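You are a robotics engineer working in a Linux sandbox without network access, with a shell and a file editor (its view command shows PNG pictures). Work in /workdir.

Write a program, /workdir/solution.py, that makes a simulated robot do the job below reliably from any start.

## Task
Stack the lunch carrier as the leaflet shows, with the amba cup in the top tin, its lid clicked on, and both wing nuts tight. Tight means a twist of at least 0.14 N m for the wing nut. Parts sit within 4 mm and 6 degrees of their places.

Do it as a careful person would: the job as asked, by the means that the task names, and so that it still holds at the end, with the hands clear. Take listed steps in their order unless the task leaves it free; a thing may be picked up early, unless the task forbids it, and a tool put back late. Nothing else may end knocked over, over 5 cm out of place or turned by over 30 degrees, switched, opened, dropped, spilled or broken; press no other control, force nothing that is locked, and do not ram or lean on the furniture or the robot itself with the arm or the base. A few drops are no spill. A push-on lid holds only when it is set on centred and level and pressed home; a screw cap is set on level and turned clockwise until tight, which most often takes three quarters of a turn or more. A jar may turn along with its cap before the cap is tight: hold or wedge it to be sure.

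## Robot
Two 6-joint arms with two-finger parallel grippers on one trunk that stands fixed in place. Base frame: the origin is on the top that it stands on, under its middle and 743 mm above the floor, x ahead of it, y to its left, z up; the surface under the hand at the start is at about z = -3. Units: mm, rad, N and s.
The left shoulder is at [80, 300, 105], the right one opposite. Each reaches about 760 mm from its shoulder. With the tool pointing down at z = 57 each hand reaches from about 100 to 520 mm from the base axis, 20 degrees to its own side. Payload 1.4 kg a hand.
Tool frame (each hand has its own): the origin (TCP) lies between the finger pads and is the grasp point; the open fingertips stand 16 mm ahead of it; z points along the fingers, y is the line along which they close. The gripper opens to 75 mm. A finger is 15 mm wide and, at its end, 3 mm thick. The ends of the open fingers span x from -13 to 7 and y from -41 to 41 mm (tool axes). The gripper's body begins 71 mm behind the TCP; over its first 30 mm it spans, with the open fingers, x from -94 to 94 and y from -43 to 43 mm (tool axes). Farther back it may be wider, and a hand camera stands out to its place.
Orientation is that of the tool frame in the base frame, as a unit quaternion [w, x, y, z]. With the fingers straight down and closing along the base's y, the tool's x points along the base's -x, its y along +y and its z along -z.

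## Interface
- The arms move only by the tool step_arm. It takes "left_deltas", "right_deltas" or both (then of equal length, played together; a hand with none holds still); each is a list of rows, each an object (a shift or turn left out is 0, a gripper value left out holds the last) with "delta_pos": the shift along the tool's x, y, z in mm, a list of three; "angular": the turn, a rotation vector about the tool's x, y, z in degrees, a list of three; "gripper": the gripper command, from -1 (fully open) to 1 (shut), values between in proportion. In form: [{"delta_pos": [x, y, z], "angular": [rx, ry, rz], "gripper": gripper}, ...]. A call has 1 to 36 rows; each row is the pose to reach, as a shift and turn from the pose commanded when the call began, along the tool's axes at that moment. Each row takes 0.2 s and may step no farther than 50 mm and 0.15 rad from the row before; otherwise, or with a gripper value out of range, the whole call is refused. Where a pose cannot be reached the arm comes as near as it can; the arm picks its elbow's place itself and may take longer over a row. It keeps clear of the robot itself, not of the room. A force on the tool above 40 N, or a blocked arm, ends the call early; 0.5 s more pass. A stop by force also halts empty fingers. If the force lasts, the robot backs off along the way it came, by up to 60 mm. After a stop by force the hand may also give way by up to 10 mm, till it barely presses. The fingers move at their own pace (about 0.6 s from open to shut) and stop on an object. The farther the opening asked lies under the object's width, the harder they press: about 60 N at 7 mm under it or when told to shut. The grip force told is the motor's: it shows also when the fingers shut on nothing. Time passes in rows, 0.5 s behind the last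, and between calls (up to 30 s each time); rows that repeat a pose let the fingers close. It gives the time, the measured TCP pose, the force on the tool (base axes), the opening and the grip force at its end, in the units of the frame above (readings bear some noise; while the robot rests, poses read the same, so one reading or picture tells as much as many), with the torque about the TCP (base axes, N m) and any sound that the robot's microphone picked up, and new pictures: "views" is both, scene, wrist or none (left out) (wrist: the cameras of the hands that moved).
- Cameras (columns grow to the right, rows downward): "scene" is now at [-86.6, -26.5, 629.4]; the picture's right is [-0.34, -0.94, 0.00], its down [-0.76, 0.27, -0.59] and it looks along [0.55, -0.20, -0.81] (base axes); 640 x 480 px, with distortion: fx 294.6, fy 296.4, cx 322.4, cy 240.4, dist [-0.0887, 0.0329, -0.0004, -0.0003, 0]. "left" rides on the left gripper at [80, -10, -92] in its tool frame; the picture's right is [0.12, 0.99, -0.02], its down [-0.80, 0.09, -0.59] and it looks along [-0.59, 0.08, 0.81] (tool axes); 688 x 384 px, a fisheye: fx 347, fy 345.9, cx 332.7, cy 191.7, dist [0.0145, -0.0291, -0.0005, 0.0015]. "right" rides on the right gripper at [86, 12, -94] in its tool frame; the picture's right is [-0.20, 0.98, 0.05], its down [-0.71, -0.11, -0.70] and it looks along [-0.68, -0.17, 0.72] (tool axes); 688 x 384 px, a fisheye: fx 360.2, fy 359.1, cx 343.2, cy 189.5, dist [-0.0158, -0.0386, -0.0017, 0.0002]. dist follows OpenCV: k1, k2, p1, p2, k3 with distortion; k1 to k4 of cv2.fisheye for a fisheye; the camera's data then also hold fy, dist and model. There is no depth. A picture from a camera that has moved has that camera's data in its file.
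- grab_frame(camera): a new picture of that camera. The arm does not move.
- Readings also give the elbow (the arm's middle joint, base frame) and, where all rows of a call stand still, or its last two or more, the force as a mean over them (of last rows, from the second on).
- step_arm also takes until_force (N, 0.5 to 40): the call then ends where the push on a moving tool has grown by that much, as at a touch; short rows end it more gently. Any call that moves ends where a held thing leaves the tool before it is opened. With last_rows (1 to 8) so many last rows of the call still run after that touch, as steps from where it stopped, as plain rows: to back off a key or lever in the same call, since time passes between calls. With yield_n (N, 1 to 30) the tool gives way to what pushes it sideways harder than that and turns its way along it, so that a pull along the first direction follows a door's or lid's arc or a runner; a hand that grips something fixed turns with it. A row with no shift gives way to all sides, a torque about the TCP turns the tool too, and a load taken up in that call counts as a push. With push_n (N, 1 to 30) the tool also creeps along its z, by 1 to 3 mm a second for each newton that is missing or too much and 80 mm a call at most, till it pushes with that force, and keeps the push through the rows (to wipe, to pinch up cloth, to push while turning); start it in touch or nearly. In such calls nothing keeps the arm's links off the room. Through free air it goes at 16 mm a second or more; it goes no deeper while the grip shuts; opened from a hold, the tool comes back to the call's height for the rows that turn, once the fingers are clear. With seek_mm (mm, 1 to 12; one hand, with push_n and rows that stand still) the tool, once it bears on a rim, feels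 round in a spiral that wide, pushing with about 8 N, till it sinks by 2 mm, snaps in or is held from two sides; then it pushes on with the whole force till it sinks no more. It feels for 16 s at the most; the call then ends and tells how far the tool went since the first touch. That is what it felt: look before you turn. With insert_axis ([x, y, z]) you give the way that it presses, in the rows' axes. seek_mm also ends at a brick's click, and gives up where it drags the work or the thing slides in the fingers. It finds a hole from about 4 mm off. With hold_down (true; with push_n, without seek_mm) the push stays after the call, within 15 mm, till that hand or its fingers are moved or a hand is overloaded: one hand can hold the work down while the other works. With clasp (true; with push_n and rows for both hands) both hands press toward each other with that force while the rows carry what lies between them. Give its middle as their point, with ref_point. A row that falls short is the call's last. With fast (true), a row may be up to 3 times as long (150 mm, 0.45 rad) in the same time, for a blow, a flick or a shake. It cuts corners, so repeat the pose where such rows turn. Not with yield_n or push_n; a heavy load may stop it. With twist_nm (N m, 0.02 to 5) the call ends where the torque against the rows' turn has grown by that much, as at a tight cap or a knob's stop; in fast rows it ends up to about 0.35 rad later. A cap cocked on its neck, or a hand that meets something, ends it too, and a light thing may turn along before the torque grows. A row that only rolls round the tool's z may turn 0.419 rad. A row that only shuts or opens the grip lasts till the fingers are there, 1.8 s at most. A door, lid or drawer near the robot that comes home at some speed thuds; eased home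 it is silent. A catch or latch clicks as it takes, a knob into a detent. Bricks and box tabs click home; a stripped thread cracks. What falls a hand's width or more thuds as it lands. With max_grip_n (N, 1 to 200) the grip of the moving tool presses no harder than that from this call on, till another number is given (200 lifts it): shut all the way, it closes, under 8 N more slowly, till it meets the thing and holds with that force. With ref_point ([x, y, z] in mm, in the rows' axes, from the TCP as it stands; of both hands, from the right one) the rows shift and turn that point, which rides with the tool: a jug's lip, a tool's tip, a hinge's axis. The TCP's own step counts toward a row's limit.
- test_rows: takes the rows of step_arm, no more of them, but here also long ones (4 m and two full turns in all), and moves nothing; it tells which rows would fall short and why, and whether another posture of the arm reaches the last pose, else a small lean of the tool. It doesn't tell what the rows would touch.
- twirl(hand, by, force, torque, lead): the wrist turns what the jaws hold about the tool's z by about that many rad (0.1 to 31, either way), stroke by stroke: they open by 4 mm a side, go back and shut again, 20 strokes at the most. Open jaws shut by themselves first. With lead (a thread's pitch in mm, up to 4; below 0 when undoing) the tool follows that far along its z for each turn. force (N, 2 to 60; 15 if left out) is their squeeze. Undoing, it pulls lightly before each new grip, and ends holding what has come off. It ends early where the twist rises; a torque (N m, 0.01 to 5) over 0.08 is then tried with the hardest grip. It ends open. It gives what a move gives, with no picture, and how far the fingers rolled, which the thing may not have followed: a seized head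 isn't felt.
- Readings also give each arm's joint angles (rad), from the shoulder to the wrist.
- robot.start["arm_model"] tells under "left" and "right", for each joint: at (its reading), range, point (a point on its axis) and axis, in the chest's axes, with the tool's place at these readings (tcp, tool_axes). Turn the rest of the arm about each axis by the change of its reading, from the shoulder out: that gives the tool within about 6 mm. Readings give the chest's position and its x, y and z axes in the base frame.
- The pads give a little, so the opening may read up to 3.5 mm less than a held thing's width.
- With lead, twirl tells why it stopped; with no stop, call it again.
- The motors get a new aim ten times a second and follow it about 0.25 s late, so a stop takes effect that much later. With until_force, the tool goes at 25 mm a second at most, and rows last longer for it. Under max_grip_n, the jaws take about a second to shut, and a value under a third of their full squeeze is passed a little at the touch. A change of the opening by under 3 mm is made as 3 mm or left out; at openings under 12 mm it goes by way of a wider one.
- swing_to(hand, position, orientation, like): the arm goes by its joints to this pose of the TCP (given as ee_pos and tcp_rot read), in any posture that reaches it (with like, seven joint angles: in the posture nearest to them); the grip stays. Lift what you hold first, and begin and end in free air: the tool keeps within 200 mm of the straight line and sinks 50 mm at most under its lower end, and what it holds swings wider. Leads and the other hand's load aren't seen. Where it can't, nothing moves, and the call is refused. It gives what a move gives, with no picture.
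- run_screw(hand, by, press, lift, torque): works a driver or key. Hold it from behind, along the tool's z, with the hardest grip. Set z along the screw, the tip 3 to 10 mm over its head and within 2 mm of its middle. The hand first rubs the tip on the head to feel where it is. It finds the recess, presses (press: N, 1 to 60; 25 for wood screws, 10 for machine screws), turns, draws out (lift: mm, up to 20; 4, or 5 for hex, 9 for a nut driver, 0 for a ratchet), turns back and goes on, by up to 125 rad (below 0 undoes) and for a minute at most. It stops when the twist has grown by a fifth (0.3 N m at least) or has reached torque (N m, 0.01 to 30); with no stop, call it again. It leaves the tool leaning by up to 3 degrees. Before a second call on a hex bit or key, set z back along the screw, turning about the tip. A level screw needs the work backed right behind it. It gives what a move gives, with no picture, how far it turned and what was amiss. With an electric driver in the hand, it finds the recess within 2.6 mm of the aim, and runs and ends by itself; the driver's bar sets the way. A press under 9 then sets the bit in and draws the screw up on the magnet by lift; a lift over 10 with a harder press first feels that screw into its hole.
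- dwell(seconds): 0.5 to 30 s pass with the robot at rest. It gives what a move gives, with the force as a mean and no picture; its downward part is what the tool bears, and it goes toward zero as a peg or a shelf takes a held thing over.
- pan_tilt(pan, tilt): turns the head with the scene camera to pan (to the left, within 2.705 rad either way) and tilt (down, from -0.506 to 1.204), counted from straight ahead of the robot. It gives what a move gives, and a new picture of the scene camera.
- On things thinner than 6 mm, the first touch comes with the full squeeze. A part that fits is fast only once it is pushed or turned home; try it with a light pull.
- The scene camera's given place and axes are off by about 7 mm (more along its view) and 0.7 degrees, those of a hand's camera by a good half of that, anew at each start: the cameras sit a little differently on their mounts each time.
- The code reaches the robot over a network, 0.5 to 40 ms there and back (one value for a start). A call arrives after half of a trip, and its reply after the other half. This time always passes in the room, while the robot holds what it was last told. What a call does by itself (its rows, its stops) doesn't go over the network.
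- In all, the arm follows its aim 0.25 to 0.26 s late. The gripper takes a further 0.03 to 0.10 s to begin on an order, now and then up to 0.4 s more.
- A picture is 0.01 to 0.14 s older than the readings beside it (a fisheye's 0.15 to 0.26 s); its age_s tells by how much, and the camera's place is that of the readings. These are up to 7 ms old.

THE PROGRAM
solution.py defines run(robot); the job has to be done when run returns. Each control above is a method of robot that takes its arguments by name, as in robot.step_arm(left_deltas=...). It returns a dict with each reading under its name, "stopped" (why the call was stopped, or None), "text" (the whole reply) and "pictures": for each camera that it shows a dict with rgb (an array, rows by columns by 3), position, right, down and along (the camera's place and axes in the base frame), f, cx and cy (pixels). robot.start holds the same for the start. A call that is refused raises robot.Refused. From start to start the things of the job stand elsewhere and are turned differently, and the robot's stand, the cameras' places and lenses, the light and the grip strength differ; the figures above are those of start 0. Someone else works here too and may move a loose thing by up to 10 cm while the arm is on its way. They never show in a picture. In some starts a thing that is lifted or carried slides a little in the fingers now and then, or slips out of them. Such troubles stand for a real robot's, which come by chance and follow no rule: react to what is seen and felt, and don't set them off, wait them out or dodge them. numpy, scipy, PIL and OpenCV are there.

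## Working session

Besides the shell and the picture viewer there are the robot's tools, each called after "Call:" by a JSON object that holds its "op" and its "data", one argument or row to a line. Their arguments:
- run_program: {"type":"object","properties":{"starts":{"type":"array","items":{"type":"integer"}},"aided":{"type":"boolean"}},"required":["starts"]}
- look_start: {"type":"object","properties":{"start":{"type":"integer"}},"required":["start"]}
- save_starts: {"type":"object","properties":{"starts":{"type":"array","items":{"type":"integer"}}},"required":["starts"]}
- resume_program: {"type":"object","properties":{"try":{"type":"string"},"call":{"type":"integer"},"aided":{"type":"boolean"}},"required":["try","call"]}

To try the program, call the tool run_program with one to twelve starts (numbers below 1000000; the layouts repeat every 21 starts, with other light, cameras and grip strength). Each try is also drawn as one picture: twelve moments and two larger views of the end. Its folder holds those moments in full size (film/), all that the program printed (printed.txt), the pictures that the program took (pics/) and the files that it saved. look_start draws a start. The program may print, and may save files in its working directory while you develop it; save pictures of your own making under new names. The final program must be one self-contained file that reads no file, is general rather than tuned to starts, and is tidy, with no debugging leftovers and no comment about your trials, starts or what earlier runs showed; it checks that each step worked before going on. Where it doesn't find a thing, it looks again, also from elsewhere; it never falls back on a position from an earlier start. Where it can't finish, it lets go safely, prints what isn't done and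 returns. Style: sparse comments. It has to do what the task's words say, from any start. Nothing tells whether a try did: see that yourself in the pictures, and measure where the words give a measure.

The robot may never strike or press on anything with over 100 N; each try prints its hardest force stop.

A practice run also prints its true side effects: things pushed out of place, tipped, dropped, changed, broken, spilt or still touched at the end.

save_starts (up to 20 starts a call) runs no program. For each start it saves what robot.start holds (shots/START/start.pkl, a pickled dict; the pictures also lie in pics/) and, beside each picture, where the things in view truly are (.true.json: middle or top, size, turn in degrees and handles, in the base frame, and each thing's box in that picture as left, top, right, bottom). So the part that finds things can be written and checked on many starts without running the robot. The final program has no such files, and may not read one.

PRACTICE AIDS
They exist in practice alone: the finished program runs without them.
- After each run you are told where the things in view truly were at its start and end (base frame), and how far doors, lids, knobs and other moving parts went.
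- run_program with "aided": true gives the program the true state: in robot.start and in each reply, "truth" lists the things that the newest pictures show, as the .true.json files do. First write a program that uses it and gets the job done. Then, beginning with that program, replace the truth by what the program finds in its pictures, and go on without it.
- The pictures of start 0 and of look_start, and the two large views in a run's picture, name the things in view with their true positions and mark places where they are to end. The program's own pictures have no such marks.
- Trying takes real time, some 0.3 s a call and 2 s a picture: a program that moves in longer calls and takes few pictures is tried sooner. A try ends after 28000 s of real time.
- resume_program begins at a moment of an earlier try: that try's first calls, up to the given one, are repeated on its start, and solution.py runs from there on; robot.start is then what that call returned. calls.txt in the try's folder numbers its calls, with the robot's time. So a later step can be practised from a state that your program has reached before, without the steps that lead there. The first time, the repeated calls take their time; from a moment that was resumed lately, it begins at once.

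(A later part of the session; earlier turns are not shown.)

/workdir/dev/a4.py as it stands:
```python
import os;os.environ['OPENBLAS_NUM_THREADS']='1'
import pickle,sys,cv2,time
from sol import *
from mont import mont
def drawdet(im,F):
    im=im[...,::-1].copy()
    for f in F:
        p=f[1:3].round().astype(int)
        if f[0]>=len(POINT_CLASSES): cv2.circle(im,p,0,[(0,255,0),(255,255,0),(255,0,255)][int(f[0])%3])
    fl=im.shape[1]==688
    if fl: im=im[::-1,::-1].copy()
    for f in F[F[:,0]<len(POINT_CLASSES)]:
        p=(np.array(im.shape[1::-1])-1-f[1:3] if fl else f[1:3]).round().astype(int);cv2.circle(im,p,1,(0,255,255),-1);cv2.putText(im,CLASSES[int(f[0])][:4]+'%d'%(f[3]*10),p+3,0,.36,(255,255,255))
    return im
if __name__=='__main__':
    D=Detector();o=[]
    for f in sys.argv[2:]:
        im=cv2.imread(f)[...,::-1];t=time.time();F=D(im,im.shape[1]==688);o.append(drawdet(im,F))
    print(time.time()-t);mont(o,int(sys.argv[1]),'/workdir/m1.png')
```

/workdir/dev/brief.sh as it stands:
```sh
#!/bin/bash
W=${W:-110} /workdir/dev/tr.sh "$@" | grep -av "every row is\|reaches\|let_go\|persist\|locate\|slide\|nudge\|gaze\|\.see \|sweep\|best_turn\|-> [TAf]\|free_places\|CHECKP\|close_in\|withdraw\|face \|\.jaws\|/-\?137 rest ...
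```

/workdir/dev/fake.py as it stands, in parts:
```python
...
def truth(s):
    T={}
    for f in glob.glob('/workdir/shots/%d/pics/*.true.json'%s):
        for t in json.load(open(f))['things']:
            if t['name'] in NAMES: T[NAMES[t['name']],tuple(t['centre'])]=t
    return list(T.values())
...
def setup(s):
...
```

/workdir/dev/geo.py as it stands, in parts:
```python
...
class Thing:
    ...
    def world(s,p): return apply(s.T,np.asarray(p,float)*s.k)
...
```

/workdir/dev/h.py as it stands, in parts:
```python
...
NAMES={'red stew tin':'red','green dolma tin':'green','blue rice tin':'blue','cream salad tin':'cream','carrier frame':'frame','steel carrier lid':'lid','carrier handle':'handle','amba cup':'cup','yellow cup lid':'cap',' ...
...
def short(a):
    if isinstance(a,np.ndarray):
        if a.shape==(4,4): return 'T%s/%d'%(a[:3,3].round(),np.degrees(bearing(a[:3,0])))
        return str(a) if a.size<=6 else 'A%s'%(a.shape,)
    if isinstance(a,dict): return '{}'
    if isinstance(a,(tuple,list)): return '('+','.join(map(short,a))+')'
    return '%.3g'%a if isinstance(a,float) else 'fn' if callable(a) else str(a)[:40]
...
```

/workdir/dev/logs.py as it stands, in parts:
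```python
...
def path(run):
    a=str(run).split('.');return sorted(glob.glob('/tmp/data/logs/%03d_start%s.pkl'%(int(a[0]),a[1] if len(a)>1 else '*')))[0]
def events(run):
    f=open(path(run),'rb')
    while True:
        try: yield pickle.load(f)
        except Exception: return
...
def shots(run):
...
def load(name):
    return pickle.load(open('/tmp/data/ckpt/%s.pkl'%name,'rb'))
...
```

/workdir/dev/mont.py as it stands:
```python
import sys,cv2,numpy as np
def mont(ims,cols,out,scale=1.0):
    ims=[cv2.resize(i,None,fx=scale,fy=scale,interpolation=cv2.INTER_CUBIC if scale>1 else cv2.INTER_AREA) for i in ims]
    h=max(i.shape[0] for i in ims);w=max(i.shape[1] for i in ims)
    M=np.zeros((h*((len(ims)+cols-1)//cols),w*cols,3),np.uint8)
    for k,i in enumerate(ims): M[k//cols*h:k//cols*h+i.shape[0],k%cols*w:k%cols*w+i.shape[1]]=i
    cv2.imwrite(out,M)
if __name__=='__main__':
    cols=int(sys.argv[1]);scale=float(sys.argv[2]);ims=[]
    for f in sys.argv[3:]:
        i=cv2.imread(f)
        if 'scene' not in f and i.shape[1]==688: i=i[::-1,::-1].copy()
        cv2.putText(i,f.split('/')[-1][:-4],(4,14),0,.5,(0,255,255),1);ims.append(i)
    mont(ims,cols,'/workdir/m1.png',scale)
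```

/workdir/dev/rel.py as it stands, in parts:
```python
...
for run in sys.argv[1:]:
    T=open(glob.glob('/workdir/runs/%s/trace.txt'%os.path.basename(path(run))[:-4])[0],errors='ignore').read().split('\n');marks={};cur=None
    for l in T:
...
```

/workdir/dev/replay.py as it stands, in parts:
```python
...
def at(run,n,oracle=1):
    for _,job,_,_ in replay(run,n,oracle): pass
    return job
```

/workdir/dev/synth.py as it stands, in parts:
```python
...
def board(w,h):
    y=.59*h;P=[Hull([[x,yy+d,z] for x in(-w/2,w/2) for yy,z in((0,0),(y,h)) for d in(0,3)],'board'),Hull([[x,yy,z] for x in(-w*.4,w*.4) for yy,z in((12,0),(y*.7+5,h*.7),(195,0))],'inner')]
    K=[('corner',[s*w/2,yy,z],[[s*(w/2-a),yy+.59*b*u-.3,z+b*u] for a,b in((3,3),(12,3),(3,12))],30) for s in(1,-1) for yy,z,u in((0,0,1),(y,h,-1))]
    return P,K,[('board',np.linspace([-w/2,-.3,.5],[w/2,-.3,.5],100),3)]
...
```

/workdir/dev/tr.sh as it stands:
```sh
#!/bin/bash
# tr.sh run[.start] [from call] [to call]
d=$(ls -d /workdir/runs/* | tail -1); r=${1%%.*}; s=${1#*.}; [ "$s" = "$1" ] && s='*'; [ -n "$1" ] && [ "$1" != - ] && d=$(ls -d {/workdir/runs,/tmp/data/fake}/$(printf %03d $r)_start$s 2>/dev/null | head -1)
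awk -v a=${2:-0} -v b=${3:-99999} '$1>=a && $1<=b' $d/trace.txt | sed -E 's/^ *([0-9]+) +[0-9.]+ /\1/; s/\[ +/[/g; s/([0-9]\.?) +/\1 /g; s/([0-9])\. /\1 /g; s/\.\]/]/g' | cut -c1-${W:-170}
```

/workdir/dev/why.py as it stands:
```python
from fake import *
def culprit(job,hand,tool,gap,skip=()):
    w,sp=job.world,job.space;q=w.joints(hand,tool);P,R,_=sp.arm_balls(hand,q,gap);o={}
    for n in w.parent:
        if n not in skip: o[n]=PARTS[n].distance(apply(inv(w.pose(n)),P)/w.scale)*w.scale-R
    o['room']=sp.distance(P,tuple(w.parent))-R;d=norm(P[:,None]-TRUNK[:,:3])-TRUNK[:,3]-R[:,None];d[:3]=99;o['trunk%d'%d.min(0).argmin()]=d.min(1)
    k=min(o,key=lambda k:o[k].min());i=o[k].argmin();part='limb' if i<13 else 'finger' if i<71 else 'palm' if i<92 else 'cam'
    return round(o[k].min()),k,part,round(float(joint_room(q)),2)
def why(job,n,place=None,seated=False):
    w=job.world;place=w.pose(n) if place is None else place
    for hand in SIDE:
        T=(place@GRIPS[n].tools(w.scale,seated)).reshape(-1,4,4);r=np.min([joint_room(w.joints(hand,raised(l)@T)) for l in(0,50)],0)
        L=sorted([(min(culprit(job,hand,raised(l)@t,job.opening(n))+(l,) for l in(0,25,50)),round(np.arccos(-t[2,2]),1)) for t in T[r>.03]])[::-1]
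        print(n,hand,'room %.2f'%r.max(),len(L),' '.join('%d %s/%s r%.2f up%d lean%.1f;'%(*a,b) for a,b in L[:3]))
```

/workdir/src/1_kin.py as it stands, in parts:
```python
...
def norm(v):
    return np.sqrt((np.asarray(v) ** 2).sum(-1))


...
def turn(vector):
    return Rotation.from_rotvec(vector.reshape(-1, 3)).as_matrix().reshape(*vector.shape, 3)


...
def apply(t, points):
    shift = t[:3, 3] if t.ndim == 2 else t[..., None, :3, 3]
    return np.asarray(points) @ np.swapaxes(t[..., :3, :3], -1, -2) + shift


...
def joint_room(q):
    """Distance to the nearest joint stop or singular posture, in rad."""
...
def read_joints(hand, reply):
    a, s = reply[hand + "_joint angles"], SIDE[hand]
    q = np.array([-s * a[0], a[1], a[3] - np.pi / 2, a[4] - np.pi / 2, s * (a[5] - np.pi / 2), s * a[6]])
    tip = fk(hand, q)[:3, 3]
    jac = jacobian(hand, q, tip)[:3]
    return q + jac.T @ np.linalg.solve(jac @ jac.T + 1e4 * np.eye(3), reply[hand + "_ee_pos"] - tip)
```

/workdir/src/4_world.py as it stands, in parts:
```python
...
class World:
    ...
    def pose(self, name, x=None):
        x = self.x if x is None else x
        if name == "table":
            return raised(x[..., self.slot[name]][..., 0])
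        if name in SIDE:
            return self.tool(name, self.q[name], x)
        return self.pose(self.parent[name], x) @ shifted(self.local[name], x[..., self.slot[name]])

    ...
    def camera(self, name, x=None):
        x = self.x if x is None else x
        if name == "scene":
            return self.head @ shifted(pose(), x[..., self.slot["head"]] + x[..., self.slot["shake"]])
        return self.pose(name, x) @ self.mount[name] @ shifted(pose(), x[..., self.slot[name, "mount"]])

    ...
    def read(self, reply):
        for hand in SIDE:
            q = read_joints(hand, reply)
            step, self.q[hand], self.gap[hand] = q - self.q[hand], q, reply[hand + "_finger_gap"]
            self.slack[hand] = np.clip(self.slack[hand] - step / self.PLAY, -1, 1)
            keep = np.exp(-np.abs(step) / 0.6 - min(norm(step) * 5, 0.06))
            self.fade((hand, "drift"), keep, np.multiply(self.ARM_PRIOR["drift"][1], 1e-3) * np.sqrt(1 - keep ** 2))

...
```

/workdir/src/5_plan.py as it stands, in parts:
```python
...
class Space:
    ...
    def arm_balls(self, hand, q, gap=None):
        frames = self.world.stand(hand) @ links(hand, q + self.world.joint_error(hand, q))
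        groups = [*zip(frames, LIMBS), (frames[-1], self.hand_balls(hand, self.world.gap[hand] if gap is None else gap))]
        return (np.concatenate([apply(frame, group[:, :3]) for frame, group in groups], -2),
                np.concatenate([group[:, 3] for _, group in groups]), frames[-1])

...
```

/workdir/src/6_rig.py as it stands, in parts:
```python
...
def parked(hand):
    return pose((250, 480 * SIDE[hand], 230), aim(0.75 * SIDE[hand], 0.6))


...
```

View /workdir/m1.png

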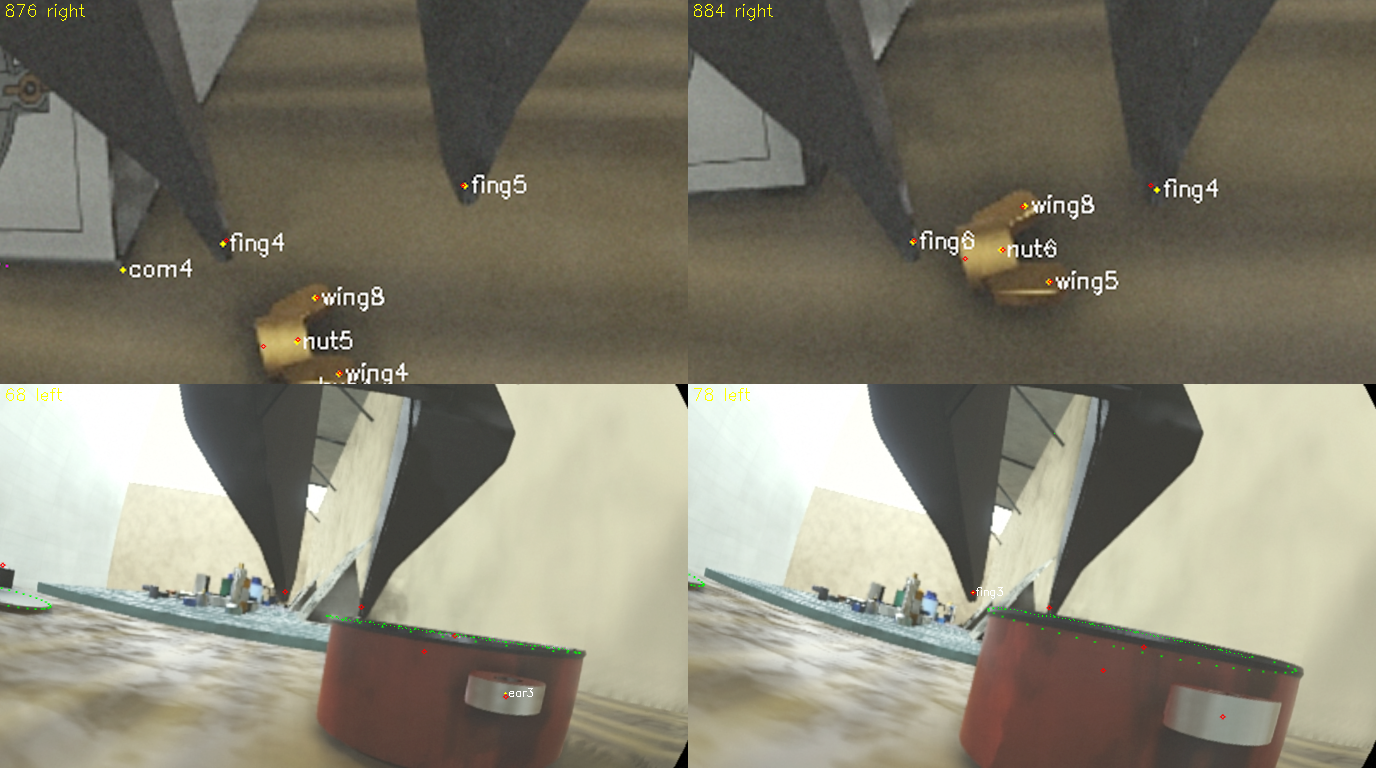

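```bash
cd /workdir/dev; cat > lag.py <<'EOF'
"""lag.py RUN from to: commanded minus read joints (mrad), forces"""
from logs import *
cmd={};n=-1;a,b=map(int,sys.argv[2:4])
for e in events(sys.argv[1]):
    if e[0]!='call': continue
    n+=1;_,name,kw,r=e
    if n>b: break
    if name=='swing_to': cmd[kw['hand']]=pose(kw['position'],Rotation.from_quat(np.roll(kw['orientation'],-1)).as_matrix())
    for h in SIDE:
        if kw.get(h+'_deltas') and h in cmd:
            row=kw[h+'_deltas'][-1];q=read_joints(h,r);cmd[h]=cmd[h]@pose(row['delta_pos'],turn(np.radians(row['angular'])))
            if n>=a: print(n,h[0],q,((ik(h,cmd[h])-q)*1e3).astype(int),r[h+'_contact_force'],r[h+'_moment'],[l[:90] for l in r['text'].split('\n') if l and not l.startswith(('t:','left','right','chest','head','pic'))] or '')
EOF
python3 lag.py 030.46 50 79; python3 lag.py 030.51 871 885; python3 - <<'EOF'
from why import *
from logs import load
job=load('030.51_856');print(short(job.space.board[0]),job.space.board[1],len(job.world.board_points),np.percentile(job.world.board_points[:,1],(0,.5,2,50,98,99.5,100)))
print([t for t in truth(9) if 'leaf' in t['name']])
EOF
```

```text
T[ 521. -270.   -4.]/-94 232.5 2769 [-507.63 -491.38 -482.62 -277.67  -61.62  -57.33  -45.89]
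[]Traceback (most recent call last):
  File "/workdir/dev/lag.py", line 11, in <module>
    row=kw[h+'_deltas'][-1];q=read_joints(h,r);cmd[h]=cmd[h]@pose(row['delta_pos'],turn(np.radians(row['angular'])))
                              ~~~~~~~~~~~^^^^^
  File "/workdir/dev/sol.py", line 185, in read_joints
    a, s = reply[hand + "_joint angles"], SIDE[hand]
           ~~~~~^^^^^^^^^^^^^^^^^^^^^^^^
KeyError: 'right_joint angles'
Traceback (most recent call last):
  File "/workdir/dev/lag.py", line 11, in <module>
    row=kw[h+'_deltas'][-1];q=read_joints(h,r);cmd[h]=cmd[h]@pose(row['delta_pos'],turn(np.radians(row['angular'])))
                              ~~~~~~~~~~~^^^^^
  File "/workdir/dev/sol.py", line 185, in read_joints
    a, s = reply[hand + "_joint angles"], SIDE[hand]
           ~~~~~^^^^^^^^^^^^^^^^^^^^^^^^
KeyError: 'left_joint angles'
```

```bash
cd /workdir/dev; sed -i "s/if kw.get(h+'_deltas') and h in cmd/if name=='step_arm' and kw.get(h+'_deltas') and h in cmd/" lag.py; python3 lag.py 030.46 50 79; python3 lag.py 030.51 871 885; ls ../runs/030_start51/film | head -20; python3 view.py 030.51 2 m 872 884 
```

```text
50 l [ 0.19  0.8  -0.4  -1.11  0.73  0.67] [ -5  26 -26 -15  19  13] [-8.6, -0.8, 0.0] [-0.04, 0.09, -0.07] 
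52 l [ 0.24  0.85 -0.45 -1.18  0.67  0.58] [  7  33 -19 -23   2 -13] [-7.8, -2.7, 1.1] [-0.22, 0.14, 0.07] 
54 l [ 0.26  0.87 -0.48 -1.2   0.66  0.56] [ 13  44 -11 -22   6 -15] [-9.4, -4.1, 3.6] [-0.56, 0.25, 0.0] 
56 l [ 0.28  0.9  -0.52 -1.24  0.65  0.54] [ 10  51 -10   5  24  -8] [-8.1, -2.1, 3.9] [-0.63, 0.31, -0.06] 
58 l [ 0.73 -0.31  0.16 -0.43  0.02  0.03] [ 10  -7  11  20 -19 -16] [3.4, 0.5, 3.2] [0.04, -0.05, 0.03] 
65 l [ 0.21  0.82 -0.43 -1.11  0.72  0.62] [ -3  16  -9 -26  14   4] [-7.0, -0.8, -0.4] [-0.05, 0.09, -0.04] 
67 l [ 0.25  0.87 -0.46 -1.15  0.7   0.58] [  8  20 -12 -35 -17  -8] [-8.5, -2.3, -0.9] [-0.02, 0.12, 0.03] 
69 l [ 0.27  0.9  -0.49 -1.18  0.67  0.56] [  8  23 -17 -28  -9 -10] [-7.8, -3.1, 0.6] [-0.06, 0.06, 0.01] 
71 l [ 0.29  0.93 -0.51 -1.19  0.64  0.54] [ 10  32 -18 -35   0 -14] [-8.7, -3.6, 1.9] [-0.19, 0.09, 0.02] 
73 l [ 0.29  0.92 -0.49 -1.29  0.67  0.53] [  4  12  33  -5  30 -15] [6.0, -0.2, 6.2] [-0.97, 0.37, -0.05] 
75 l [ 0.29  0.91 -0.47 -1.31  0.67  0.52] [  4  18  32   1  35 -25] [4.2, 0.0, 7.1] [-1.03, 0.37, -0.03] 
77 l [ 0.29  0.9  -0.44 -1.34  0.67  0.52] [  4  25  29  17  36 -30] [5.8, 0.5, 7.1] [-1.12, 0.43, 0.08] 
79 l [ 0.28  0.88 -0.41 -1.38  0.67  0.51] [  5  25  38  16  35 -38] [6.1, -0.6, 8.0] [-1.21, 0.48, 0.05] 
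871 r [-0.61  0.82 -0.64 -0.33  0.35  0.93] [ 8 -1 41 -9 13 10] [-6.7, 5.4, -1.8] [-0.03, 0.01, -0.03] 
873 r [-0.56  0.91 -0.72 -0.32  0.27  0.86] [ 10 -20  87 -57  -9 -11] [-6.7, 4.5, -1.6] [0.08, 0.05, 0.06] 
875 r [-0.54  0.91 -0.75 -0.33  0.24  0.84] [  8 -27 116 -62  -3 -12] [0.6, -0.7, 1.9] [0.03, 0.03, 0.09] 
877 r [-0.54  0.94 -0.71 -0.36  0.24  0.84] [ 10  -4  87 -44   8  -6] [0.1, -1.2, 2.0] [-0.01, 0.06, 0.04] 
879 r [-0.54  0.95 -0.73 -0.31  0.26  0.84] [  4  -9  70 -27  19   2] [-7.3, 4.9, -1.5] [-0.09, 0.01, -0.01] 
881 r [-0.55  0.97 -0.77 -0.3   0.26  0.84] [  4 -20  93 -59  15 -15] [-6.7, 4.1, -0.3] [-0.06, 0.05, 0.03] 
883 r [-0.55  0.99 -0.8  -0.28  0.25  0.83] [  4 -23  99 -43  -5 -14] [-5.0, 3.3, -1.4] [-0.01, -0.08, 0.03] 
885 r [-0.55  1.02 -0.86 -0.22  0.26  0.83] [  4 -34 117 -55  14  -1] [-8.1, 5.9, -1.8] [-0.06, 0.0, -0.04] 
00_0s.png
01_365s.png
02_536s.png
03_838s.png
04_933s.png
05_970s.png
06_1036s.png
07_1070s.png
08_1078s.png
09_1109s.png
10_1140s.png
11_1146s.png
```

View /workdir/m1.png

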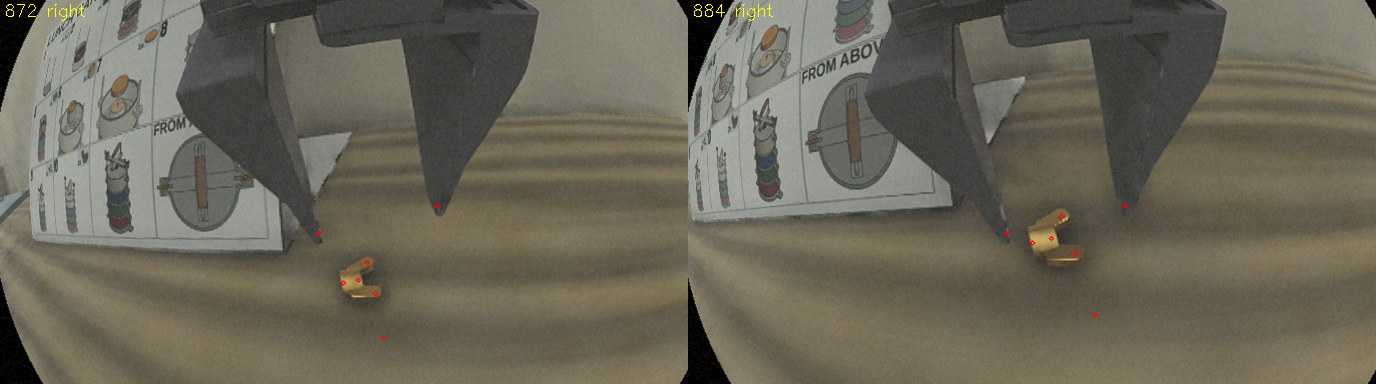

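```bash
cd /workdir/dev; python3 lag.py 030.51 600 1000 | grep ' r ' | awk 'NR%7==0' | cut -c1-80; python3 - <<'EOF'
from replay import *
job=at('030.46',79);w=job.world
import why
hand='left';T=w.pose(hand);print(T[:3],why.culprit(job,hand,T,25,('red',)),w.table,w.camera(hand)[:3])
P,R,_=job.space.arm_balls(hand,w.q[hand],25);i=np.argsort(P[:,2]-R)[:5];print(i,P[i],R[i],apply(inv(T),P[i]))
EOF
```

```text
617 r [-0.76 -0.04  0.76 -1.2   0.31  0.47] [ -8   8   2 -17  15  12] [-1.4, 2.2
636 r [ 0.81  0.35 -0.27 -0.57  0.31  0.43] [  4 -23  12 -22   8  -3] [3.7, 4.5,
657 r [ 0.82  0.32 -0.17 -0.68  0.28  0.37] [ 2 -4 -2 -4  1 -2] [0.9, 0.8, 0.5] 
673 r [-1.26  0.05  0.69 -1.1   0.38  0.73] [ 2  0 -3 17  0 -2] [-0.5, -0.5, -0.
693 r [ 0.83  0.4  -0.35 -0.5   0.21  0.3 ] [ 3 -9  2 -2 -1 -2] [0.5, 0.8, 0.2] 
706 r [ 0.9   0.46 -0.48 -0.39 -0.13 -0.3 ] [ 0 50 43 21 15  0] [1.7, 0.1, 11.3]
720 r [ 0.05 -0.3   0.91 -0.43 -0.65 -1.75] [-10 -14  17 -13 -11  21] [2.9, 1.9,
739 r [ 0.89  0.26 -0.27 -0.61 -0.05 -0.06] [ 12 -23   7 -22   0   4] [3.7, 4.9,
760 r [ 0.92  0.26 -0.24 -0.64 -0.11 -0.12] [  3  16  -6   8 -11  -9] [-0.6, -1.
778 r [-0.72 -0.31  0.15 -0.39  0.01  0.04] [  0 -15  18  14   5   2] [2.4, -1.0
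875 r [-0.54  0.91 -0.75 -0.33  0.24  0.84] [  8 -27 116 -62  -3 -12] [0.6, -0.7
887 r [-0.55  1.03 -0.87 -0.21  0.27  0.83] [  3 -34 120 -59  12  -1] [-8.0, 5.0
905 r [-0.57  0.84 -0.52 -0.51  0.31  0.82] [  4  -6  63 -39   2  -3] [-5.5, 3.3
921 r [-0.58  0.77 -0.48 -0.57  0.24  0.66] [ 11 -45  99 -49  -9 -16] [3.0, -2.5
934 r [-0.57  0.81 -0.46 -0.62  0.25  0.63] [  5 -10  69 -36   0  -2] [-0.3, 0.5
951 r [-0.58  0.54  0.07 -1.2   0.17  0.24] [  5  -9  59 -26  16 -11] [1.7, -1.6
967 r [-0.62  0.49 -0.02 -1.    0.25  0.4 ] [ 10  -2  41 -41  16   6] [-4.4, 2.4
981 r [-0.58  0.55  0.06 -1.19  0.11  0.17] [  5 -11  52 -28   4  -6] [2.0, -0.4
997 r [-0.6   0.56  0.02 -1.14  0.23  0.34] [  6   4  66 -41  -1  -8] [-0.5, -0.
[[ -0.2  -0.9   0.4 626.9]
 [ -0.4   0.5   0.8 550.6]
 [ -0.9  -0.1  -0.5  51.9]] (-21, 'green', 'cam', 0.35) -7.928210797511286 [[ -0.9  -0.3   0.4 584.1]
 [  0.4  -0.1   0.9 439.1]
 [ -0.3   1.    0.2  29.9]]
[98 97 96 13 42] [[579.5 425.3  23.7]
 [579.5 425.3  23.7]
 [578.9 432.8  42.5]
 [619.8 565.8  39.4]
 [644.5 552.8  41. ]] [25.5 13.5 13.2  2.   2. ] [[  88.8  -14.6 -103.2]
 [  88.8  -14.6 -103.2]
 [  69.   -11.7 -106.6]
 [   5.5   14.    14.5]
 [   5.5  -14.    14.5]]
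```

```bash
cd /workdir/dev; cat > jumps.py <<'EOF'
"""jumps.py RUN...: true moves of things that no hand holds"""
from logs import *
from h import NAMES
for run in sys.argv[1:]:
    last={};o=[]
    for s in shots(run):
        held=[n.split()[-1] for n,p in s['parent'].items() if p in SIDE]
        for t in s['truth'] or []:
            n=NAMES.get(t['name'],t['name']);c=np.array(t['centre'])
            if n not in NAMES.values(): continue
            if n=='nut':
                k=[x for x in('nut0','nut1') if x in last];d=[norm(last[x][0]-c) for x in k]
                n='nut%d'%len(k) if len(k)<2 and min(d+[99])>20 else k[np.argmin(d)]
            if n in last and norm(c-last[n][0])>8 and n.rstrip('01') not in held and not last[n][2] and (c[2]<30 or n in('frame','board')): o.append('%d-%d %s%s'%(last[n][1],s['n'],n,(c-last[n][0]).astype(int)))
            last[n]=c,s['n'],n.rstrip('01') in held
    print(run,'; '.join(o[:14]).replace('  ',' '))
EOF
python3 jumps.py 030.{43,44,46,48,50,51,53,54,55,57}; cat /tmp/data/label30.log
```

```text
030.43 
030.44 197-199 frame[ 6 -7 1]; 1247-1249 nut1[ 49 164 -195]; 1249-1250 nut1[ 49 164 -195]; 1250-1251 nut1[ 49 164 -195]; 1251-1252 nut1[ 49 164 -195]; 1252-1253 nut1[ 49 164 -195]; 1253-1256 nut1[ 49 164 -195]; 1256-1258 nut1[ 49 164 -195]; 1258-1260 nut1[ 49 164 -195]; 1260-1262 nut1[ 49 164 -195]; 1262-1264 nut1[ 49 164 -195]; 1371-1373 nut1[ -85 204 -195]; 1373-1374 nut1[ -85 204 -195]; 1374-1375 nut1[ -85 204 -195]
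030.46 53-55 green[ 8 11 0]; 55-57 green[ 7 9 10]; 57-59 green[ 2 -1 -10]; 68-70 green[7 7 0]; 72-74 green[13 7 0]; 78-83 green[-13 13  0]
030.48 680-680 nut1[46 4 0]; 680-683 nut1[-46 -4  0]; 683-683 nut1[46 4 0]; 683-685 nut1[-46 -4  0]; 685-685 nut1[46 4 0]; 685-686 nut1[-46 -4  0]; 686-686 nut1[46 4 0]; 686-687 nut1[-46 -4  0]; 687-687 nut1[46 4 0]; 687-688 nut1[-46 -4  0]; 688-688 nut1[46 4 0]; 688-689 nut1[-46 -4  0]; 689-689 nut1[46 4 0]; 689-692 nut1[-46 -4  0]
030.50 148-152 green[ 57 -13  0]; 1602-1602 nut1[-90 -46  0]; 1602-1623 nut1[90 46 0]; 1623-1623 nut1[-90 -46  0]; 1623-1625 nut1[90 46 0]; 1625-1625 nut1[-90 -46  0]; 1625-1626 nut1[90 46 0]; 1626-1626 nut1[-90 -46  0]; 1626-1628 nut1[90 46 0]; 1628-1628 nut1[-90 -46  0]; 1628-1629 nut1[90 46 0]; 1629-1629 nut1[-90 -46  0]; 1629-1631 nut1[90 46 0]; 1631-1631 nut1[-90 -46  0]
030.51 478-481 blue[ 75 -25  0]
030.53 
030.54 
030.55 
030.57 121-125 green[-37 54  0]; 591-591 nut0[-229 -92  0]; 591-594 nut0[229 92  0]; 594-594 nut0[-229 -92  0]; 594-596 nut0[229 92  0]; 596-596 nut0[-229 -92  0]; 596-598 nut0[229 92  0]; 598-598 nut0[-229 -92  0]; 598-600 nut0[229 92  0]; 600-600 nut0[-229 -92  0]; 600-602 nut0[229 92  0]; 602-602 nut0[-229 -92  0]; 602-604 nut0[229 92  0]; 604-604 nut0[-229 -92  0]
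030.43 815 kept 474 bad 3
```

```bash
cd /workdir/dev; python3 - <<'EOF'
from logs import *
import h
job=load('030.46_46');w=job.world
print({n:h.short(w.pose(n)) for n in w.parent})
EOF
W=200 ./tr.sh 30.46 0 47 | grep -a "JUMP\|see " | cut -c1-170 | head -40
```

```text
{'blue': 'T[166. -15.  -8.]/-147', 'cream': 'T[410. -11.  -8.]/-107', 'cup': 'T[  85. -168.   -8.]/106', 'cap': 'T[ 282. -122.   -8.]/-16', 'nut': 'T[ 252. -252.   -1.]/-179', 'second nut': 'T[ 328. -288.   -1.]/166', 'block': 'T[ 449. -216.   -3.]/-148', 'frame': 'T[291.  61.  -8.]/-89', 'lid': 'T[396. 707.  -8.]/-4', 'red': 'T[664. 527.  -8.]/64', 'handle': 'T[330. 510.  -8.]/99'}
1...JUMP blue [166.3 -18.9]
1...JUMP cream [401.7 -15.2]
1...JUMP cup [86 -170.4]
1...JUMP cap [279.8 -123.5]
1...JUMP nut [251.5 -245.5]
1...JUMP second nut [328.9 -279.8]
1...JUMP block [451.8 -217.2]
1...see scene blue:4.0 cream:4.0 cup:1.5 cap:1.6 nut:2.5 secon:2.1 block:0.8 | 
2...JUMP frame [237.4 216.9]
2...see scene frame:4.9 blue:4.3 cream:4.5 cup:1.5 cap:1.4 nut:2.1 secon:1.5 block:0.6 | 
3...JUMP lid [389 692.7]
3...see scene frame:5.0 blue:4.3 cream:4.7 cup:1.5 cap:1.5 lid:1.0 nut:2.0 secon:1.7 block:0.4 | 
4...see scene frame:4.9 blue:4.0 cream:4.7 cap:1.7 lid:1.2 | 
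6.see left cream:1.8 | 
8.see right cream:2.6 block:0.2 | 
11...see scene blue:3.9 cream:3.9 cup:1.4 cap:1.6 nut:2.6 secon:1.9 block:0.8 | 
12...see scene frame:5.4 blue:4.2 cream:4.4 cup:1.4 cap:1.5 nut:2.0 secon:1.5 block:0.9 | 
13...JUMP red [655.4 520.1]
13...JUMP handle [331.6 507.5]
13...see scene frame:5.4 red:2.7 blue:4.3 cream:4.5 cup:1.6 cap:1.4 handl:3.6 nut:2.5 secon:1.8 block:0.3 | 
14...see scene frame:5.3 red:2.3 blue:3.8 cream:4.6 cap:1.6 handl:0.6 | 
15....see scene frame:5.4 red:2.3 blue:4.3 cream:4.5 cup:1.5 cap:1.5 handl:3.5 nut:2.4 secon:2.2 block:0.4 | frame[-5.6 -2.7 1.2 -0.2]
18......see scene frame:1.9 red:2.3 blue:2.6 cream:4.6 cup:1.5 handl:2.3 nut:1.9 | frame[-6.4 -3.1 1.2 0.3]
19....see right frame:2.3 red:0.6 handl:0.7 | frame[-6.4 -3 1.5 -0.1]
21......see scene frame:1.6 red:2.5 blue:2.1 cream:4.5 cup:1.6 handl:2.8 nut:1.7 | frame[-6.6 -3 1.5 0.1]
22....see right frame:2.4 red:0.6 handl:1.0 | frame[-6 -2.5 1.8 0.1]
24......see scene frame:1.7 red:2.0 blue:2.0 cream:4.4 cup:1.6 handl:2.5 nut:2.0 | frame[-6.2 -2.5 1.7 0.2]
25....see right frame:2.2 red:0.6 handl:0.9 | frame[-6.3 -2.3 1.5 0.1]
27.....see right frame:2.0 red:0.5 handl:0.7 | frame[-6.2 -2.1 1.5 0.3]
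29.....see right frame:2.0 red:0.4 handl:0.9 | frame[-5.9 -1.8 1.4 0.3]
31.....see right frame:2.0 red:0.5 handl:0.9 | frame[-5.9 -1.7 1.4 0.3]
33.....see right frame:2.0 red:0.6 handl:1.1 | frame[-5.7 -1.6 1.4 0.3]
35....see right frame:2.0 red:0.6 handl:0.7 | frame[-5.3 -0.6 0.2 -0.7]
37....see right frame:2.0 red:0.5 handl:1.2 | frame[-4.2 -1.2 1.7 -1.1]
39....see right frame:2.0 red:0.9 cream:2.2 | frame[-0.3 -2.2 0.7 -0.9]
41....see right frame:2.0 red:0.6 cream:1.3 | frame[-2 -1.5 1.1 -0.7]
46....see right frame:2.5 red:0.8 cream:1.1 handl:0.4 | frame[-2 -1.8 -0.2 -0.5]
47....see scene frame:1.7 red:1.7 cream:4.6 handl:2.5 block:0.7 | frame[-2.4 -1.9 -0.2 -0.2] red[-8 -5.6 0.2 3.4]
```

```bash
cd /workdir/dev; python3 view.py 030.46 2 d 13 15; cp ../m1.png /tmp/a.png; python3 view.py 030.48 2 d 13 14; python3 -c "
import cv2,numpy as np
a=cv2.imread('/tmp/a.png');b=cv2.imread('/workdir/m1.png');cv2.imwrite('/workdir/m1.png',np.vstack([a,cv2.resize(b,(a.shape[1],a.shape[0]))]))"; ./brief.sh 30.48 187 300 | cut -c1-1500
```

```text
187 sits green;187 DONE fitting the green [([295.0, 17.0, 57.0], 94.0, 0)] [([295.0, 17.0, 94.0], 94.0, 0)];187 search blue;194 inspect [300 0 -9.3] 280;194 go_and_see right [300 0 -9.3] 280 (0.9,1.45);194 travel right T[243 -121 110]/162 75;196 inspect [320 0 -9.1] 280;196 go_and_see right [320 0 -9.1] 280 (0.9,1.45);196 travel right T[295 -129 108]/148 75;198 inspect [130 0 -9.4] 280;198 go_and_see right [130 0 -9.4] 280 (0.9,1.45);198 travel right T[179 -83 125]/156 75;200 inspect [320 -200 -9.3] 280;200 go_and_see right [320 -200 -9.3] 280 (0.9,1.45);200 travel right T[277 -208 144]/129 75;202 inspect [320 200 -9.5] 280;203 go_and_see left [320 200 -9.5] 280 (0.9,1.45);203 travel left T[298 273 153]/-151 75;205 inspect [510 0 -9.5] 280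;206 go_and_see right [510 0 -9.5] 280 (0.9,1.45);206 travel right T[461 -47 145]/175 75;208 inspect [130 200 -9.3] 280;209 go_and_see left [130 200 -9.3] 280 (0.9,1.45);209 TROUBLE no place to look from;209 inspect [130 -200 -9.3] 280;209 go_and_see right [130 -200 -9.3] 280 (0.9,1.45);209 travel right T[174 -155 169]/-5 75;211 inspect [510 -200 -9.3] 280;211 go_and_see right [510 -200 -9.3] 280 (0.9,1.45);211 travel right T[434 -199 132]/-45 75;213 inspect [510 200 -9.3] 280;214 go_and_see left [510 200 -9.3] 280 (0.9,1.45);214 travel left T[431 253 135]/-138 75;216 inspect [320 -400 -9.4] 280;217 go_and_see right [320 -400 -9.4] 280 (0.9,1.45);217 travel right T[232 -400 144]/130 75;219 inspect [320 400 -9.4] 280;220 go_and_see left [320 
```

View /workdir/m1.png

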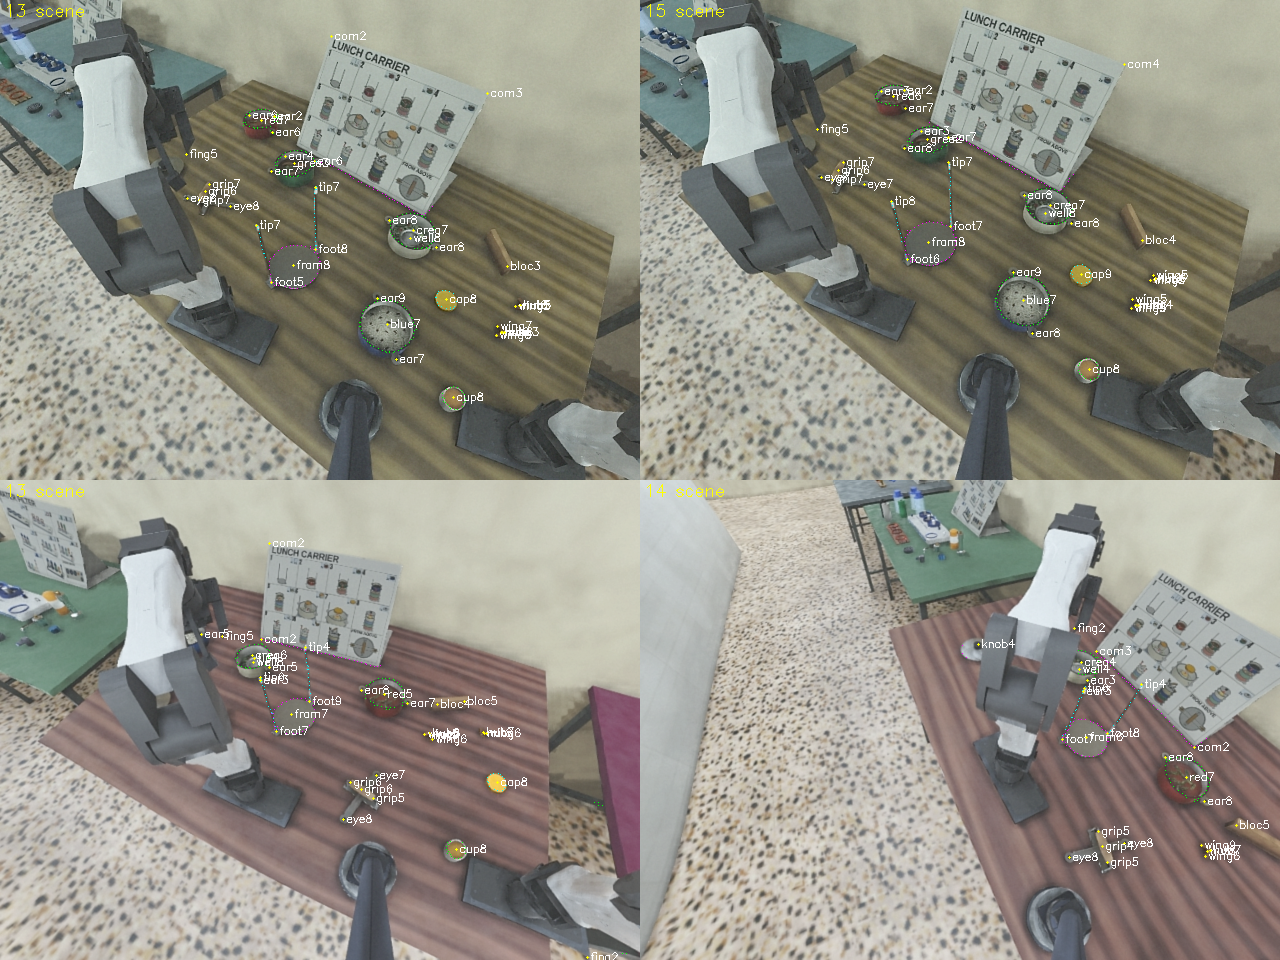

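```bash
cd /workdir/dev; python3 - <<'EOF'
from why import *
job=setup(0);w,sp=job.world,job.space
G=np.mgrid[0:701:35,0:801:25].reshape(2,-1).T;G=np.c_[G,np.full(len(G),10)];eye=w.head[:3,3]
def hid(q):
    P,R,_=sp.arm_balls('left',q);P=np.vstack([P,TRUNK[14:,:3]]);R=np.r_[R,TRUNK[14:,3]-15]
    d=G-eye;d/=norm(d)[:,None];v=P-eye;t=d@v.T;return (np.sqrt((v**2).sum(1)-t**2)<R+4).any(1)
A,B=hid(w.q['left']),hid(ik('left',parked('left')))
reach=(norm(G[:,:2]-(60,300))<720)&(norm(G[:,:2]-(60,300))>150)
best=[]
for yaw in(-.5,-.3,0,1.3,1.6,1.9):
  for r in(260,350,450):
    for z in(230,300):
      for lean in(.6,1.,1.4):
        q=ik('left',pose((60+r*np.cos(yaw),300+r*np.sin(yaw),z),aim(yaw,lean)))
        if joint_room(q)>.1: C=hid(q);best.append(((A&B&C&reach).sum(),(B&C&reach).sum(),yaw,r,z,lean))
print((A&B&reach).sum(),[tuple(map(float,b)) for b in sorted(best)[:6]],[tuple(map(float,b)) for b in sorted(best) if b[2]>1][:5])
for yaw,r,z,lean in((1.6,260,230,.6),sorted(best)[0][2:]):
  C=hid(ik('left',pose((60+r*np.cos(yaw),300+r*np.sin(yaw),z),aim(yaw,lean))))
  for row in (A+2*B+4*C).reshape(21,-1)[::-1]: print(''.join('.sp3c56#'[v] for v in row[::-1]))
EOF
```

```text
27 [(2.0, 67.0, 0.0, 260.0, 300.0, 1.0), (2.0, 69.0, 1.9, 450.0, 230.0, 0.6), (3.0, 67.0, -0.3, 260.0, 300.0, 1.0), (4.0, 72.0, 1.6, 450.0, 230.0, 0.6), (4.0, 81.0, 1.9, 350.0, 300.0, 0.6), (5.0, 83.0, 1.9, 450.0, 300.0, 1.0)] [(2.0, 69.0, 1.9, 450.0, 230.0, 0.6), (4.0, 72.0, 1.6, 450.0, 230.0, 0.6), (4.0, 81.0, 1.9, 350.0, 300.0, 0.6), (5.0, 83.0, 1.9, 450.0, 300.0, 1.0), (8.0, 82.0, 1.6, 350.0, 300.0, 0.6)]
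sssssssss..ssssssss..............
ssssssss....ssssssss.............
ssssssss....ssssssss.............
3ssssssss...ssssssss.............
33ssssssss...sss..ss.............
333ssssssss..ssss..s.............
###3sssssss..ssss...s............
6555#5ssssss...s.................
666555555ssss....................
6666##5555ssss...................
66666###55555ss..................
6666666##55555ss.................
6666666c5555555ss................
666666666#555555ss...............
66666666666##5555ss..............
666666666666#####5s..............
p6666ppp66666#######.............
ppppppppppp6666#######...........
ppppppppppppp66##########........
.....ppppppppppp#########........
.................................
555555555cc55ssssss..............
55555555cccc5sssssss.............
55555555ccccssssssss.............
3s5555sss...ssssssss.............
33ss555sss...sss..ss.............
333ss555sss..ssss..s.............
3333ss5555s..ssss...s............
psss3ss55555...s.................
pppsssss55555....................
6ppp33sss55555...................
66ppp333ss5555s..................
666pppp33sssssss.................
666pppp.sssssssss................
6666ppppp3ssssssss...............
66666pppppp33ssssss..............
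66666ppppppp33333ss..............
66666pppppppp#######.............
666666ppp666666#######...........
666666666666666##########........
ccccc66666666666#########........
ccccccccccccccccc................
```

```bash
cd /workdir/dev; W=200 ./tr.sh 30.50 0 1700 | grep -a "JUMP" | head -20 | tr '\n' ';' ; echo; ./brief.sh 30.50 1036 1075; python3 view.py 030.50 2 md 1041 1042; W=200 ./tr.sh 30.50 1036 1052 | grep -a "see " | cut -c1-130
```

```text
1...JUMP frame [320.8 96.2];1...JUMP blue [222.9 -164.5];1...JUMP cap [602.2 -281.6];1...JUMP nut [340.9 -269.9];1...JUMP second nut [611.8 -284.6];2...JUMP cream [425.3 240.1];2...JUMP cup [108.4 138.7];2...JUMP lid [252 286.6];2...JUMP block [377.3 -367.6];13...JUMP red [537.2 415.7];13...JUMP green [325.1 482.4];13...JUMP handle [207.9 -459.4];120...JUMP cream [418.8 232.9];120...JUMP second nut [608.4 -286.7];123...JUMP cream [411.2 234.5];138...JUMP ('left', 'drift') ;182....JUMP cream [417.3 230.1];185....JUMP cream [416.9 231.2];191....JUMP cream [416.6 229.5];194....JUMP cream [412.4 234.6];
1036 sits cup;1036 DONE fitting the cup [([321.0, 29.0, 145.0], 64.0, 0)] [([319.0, 27.0, 104.0], 108.0, 0)];1037 close_cup;1037 stack cap;1037 clear_cap;1037 fetch_away second nut;1038 stage second nut;1038 shift second nut;1038 pick second nut right T[-7 10 10]/-143;1040 travel right T[568 -287 58]/173 47.5;1042 TROUBLE the second nut is not to be seen;1042 recover;1047 search second nut;1048 JUMP second nut [592.9 -275.1];1052 stage second nut;1052 drag second nut;1052 TROUBLE the second nut is out of reach;1052 recover;1056 search second nut;1057 JUMP second nut [590.8 -275.2];1061 stage second nut;1061 drag second nut;1061 TROUBLE the second nut is out of reach;1061 recover;1063 JUMP second nut [589.1 -274.4];1065 search second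 nut;1067 JUMP second nut [590.1 -273.1];1070 stage second nut;1070 shift second nut;1070 pick second nut right T[0 11 20]/89;1071 travel right T[575 -302 60]/71 47.5;1073 TROUBLE the second nut is not to be seen;1073 recover;
1036...see right frame:2.4 red:0.3 green:0.3 blue:0.6 cream:2.7 cup:1.4 | frame[1 0.5 -1.8 -0.1] cup[0.2 -0.6 0.2 0 ]
1037....see scene frame:4.6 red:1.5 green:1.3 blue:1.4 cream:3.8 cup:1.4 lid:2.5 handl:1.0 nut:2.6 block:0.9 | frame[1.2 0.3 -1.7 
1038.........see scene frame:4.3 red:1.5 green:1.2 blue:1.7 cream:4.0 cup:1.3 lid:2.3 handl:1.2 nut:2.5 secon:0.3 block:1.0 | fram
1042.........see right cap:2.7 secon:0.3 | frame[1.3 0.2 -1.6 -0.1] cap[1.1 -1.5 -0.1 0 ]
1044.........see scene frame:3.0 red:1.1 green:1.5 blue:0.7 cream:1.3 cap:1.5 nut:2.8 secon:1.1 block:0.9 | frame[1.4 0.2 -1.6 -0.
1045.........see scene frame:4.5 red:1.5 green:1.5 blue:1.6 cream:3.5 cup:1.6 cap:1.0 lid:2.1 handl:0.6 nut:2.5 secon:1.4 block:0.
1046.........see scene frame:4.5 red:1.3 green:1.5 blue:1.7 cream:4.3 cup:1.4 cap:1.1 lid:2.1 handl:1.7 nut:2.3 secon:1.2 block:0.
1047.........see scene frame:3.3 red:1.2 green:1.1 blue:0.8 cream:3.7 cup:1.5 lid:2.1 | frame[1.5 -0.1 -1.7 0 ] cap[1.2 -1.5 -0.2 
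1048..........see scene frame:3.3 red:0.8 green:0.9 blue:0.7 cap:1.5 nut:2.7 secon:1.4 block:0.5 | frame[1.5 -0.1 -1.7 0 ] cap[1.2
1049..........see scene frame:4.4 red:1.3 green:1.3 blue:1.5 cream:3.7 cup:1.4 cap:1.0 lid:2.2 handl:0.6 nut:2.5 secon:2.1 block:0
1050..........see scene frame:4.0 red:1.2 green:1.1 blue:1.7 cream:3.8 cup:1.4 cap:1.3 lid:2.1 handl:1.7 nut:2.4 secon:1.5 block:0
1051..........see scene frame:4.0 red:1.4 green:1.7 blue:1.2 cream:4.3 cup:1.3 cap:1.3 lid:2.1 nut:2.3 secon:1.4 block:0.4 | frame
1052..........see scene frame:3.2 red:0.8 green:1.0 blue:0.7 cream:2.2 cup:0.7 lid:2.0 | frame[1.5 -0.3 -1.9 0.1] cap[1.4 -1.4 -0.
```

View /workdir/m1.png

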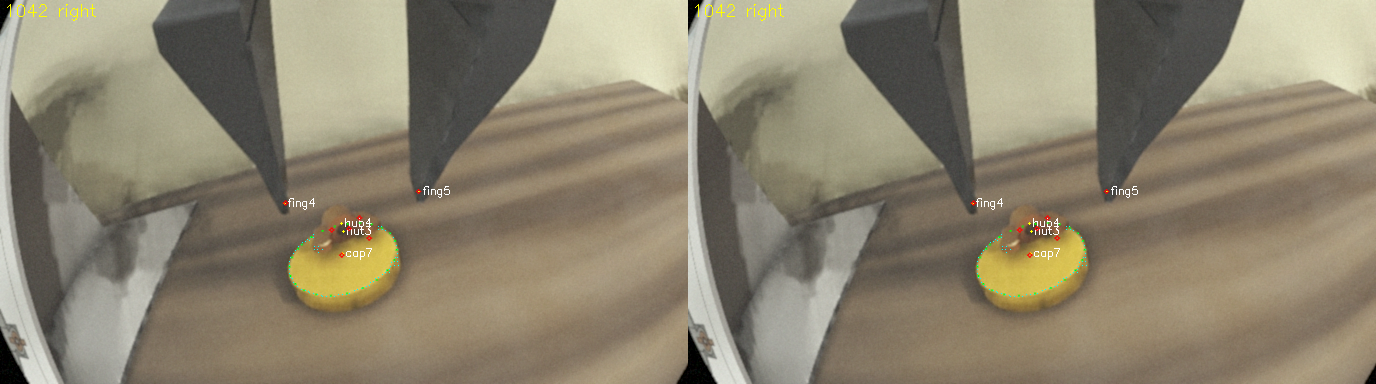

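```bash
cd /workdir/dev; cat > cupoff.py <<'EOF'
from logs import *
from h import NAMES
import re
for run in sys.argv[1:]:
    T=open(glob.glob('/workdir/runs/%s/trace.txt'%os.path.basename(path(run))[:-4])[0],errors='ignore').read();ev={int(a):b+c for a,b,c in re.findall(r'(?m)^ *(\d+) +\S+ \.*(rel|pres(?=s_cap)|ins|feel)\S* ?(cup|cap|lid|)',T) if c or b=='pres'}
    o=[];last=None;done=set();n0=min(ev)
    for s in shots(run):
        if s['n']<n0: continue
        for k in sorted(ev):
            if k<s['n'] and k not in done: done.add(k);o.append(ev[k])
        if 'inslid' in o: break
        t={NAMES.get(t['name']):t for t in s['truth'] or []}
        if 'cup' in t and 'cream' in t:
            d=np.subtract(t['cup']['centre'],t['cream']['centre']);e=(s['poses']['cup']-s['poses']['cream'])[:2,3]
            if d[2]<12 and norm(d)<30 and(last is None or norm(d-last)>2.1): o.append('%d(%d,%d,%d|%d,%d)'%(s['n'],*d,*e.round()));last=d
    print(run,*o)
EOF
python3 cupoff.py 030.{43,44,46,48,53,54,55,57}; python3 view.py 030.55 2 mz 385 386 440 441
```

```text
030.43 inscup 406(-1,0,8|-1,0) 412(1,-1,-2|1,-1) relcup inscap relcap pres inslid
030.44 inscup 377(0,5,7|0,5) 380(0,1,7|0,1) 386(0,1,-2|0,1) relcup inscap relcap pres inslid
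030.46 inscup 418(0,1,8|-1,1) 424(1,1,-3|1,0) relcup inscap relcap pres inslid
030.48 inscup 452(0,1,7|0,1) 455(1,-1,10|2,-2) 458(-1,2,9|-1,1) 461(0,0,10|0,0) 464(0,1,-2|0,1) relcup inscap relcap pres inslid
030.53 inscup 781(-3,0,6|-2,1) 784(1,1,7|2,1) 787(3,-2,7|3,-2) 790(0,-1,7|1,0) 793(0,0,-2|1,0) relcup inscap relcap pres inslid
030.54 inscup 355(-2,-2,6|-1,-2) 358(2,2,5|2,2) 361(0,1,6|0,0) 364(1,-1,-2|0,-1) relcup inscap feelcap 404(-1,1,-2|0,0) 413(1,-1,-3|0,0) relcap pres inslid
030.55 inscup 381(0,-1,10|-1,-1) 384(1,-1,8|1,-1) 393(1,1,-2|1,1) relcup inscap relcap pres inslid
030.57 inscup 541(4,-1,7|5,0) 544(-1,-1,6|0,0) 547(1,-1,-2|2,0) relcup inscap relcap pres inslid
```

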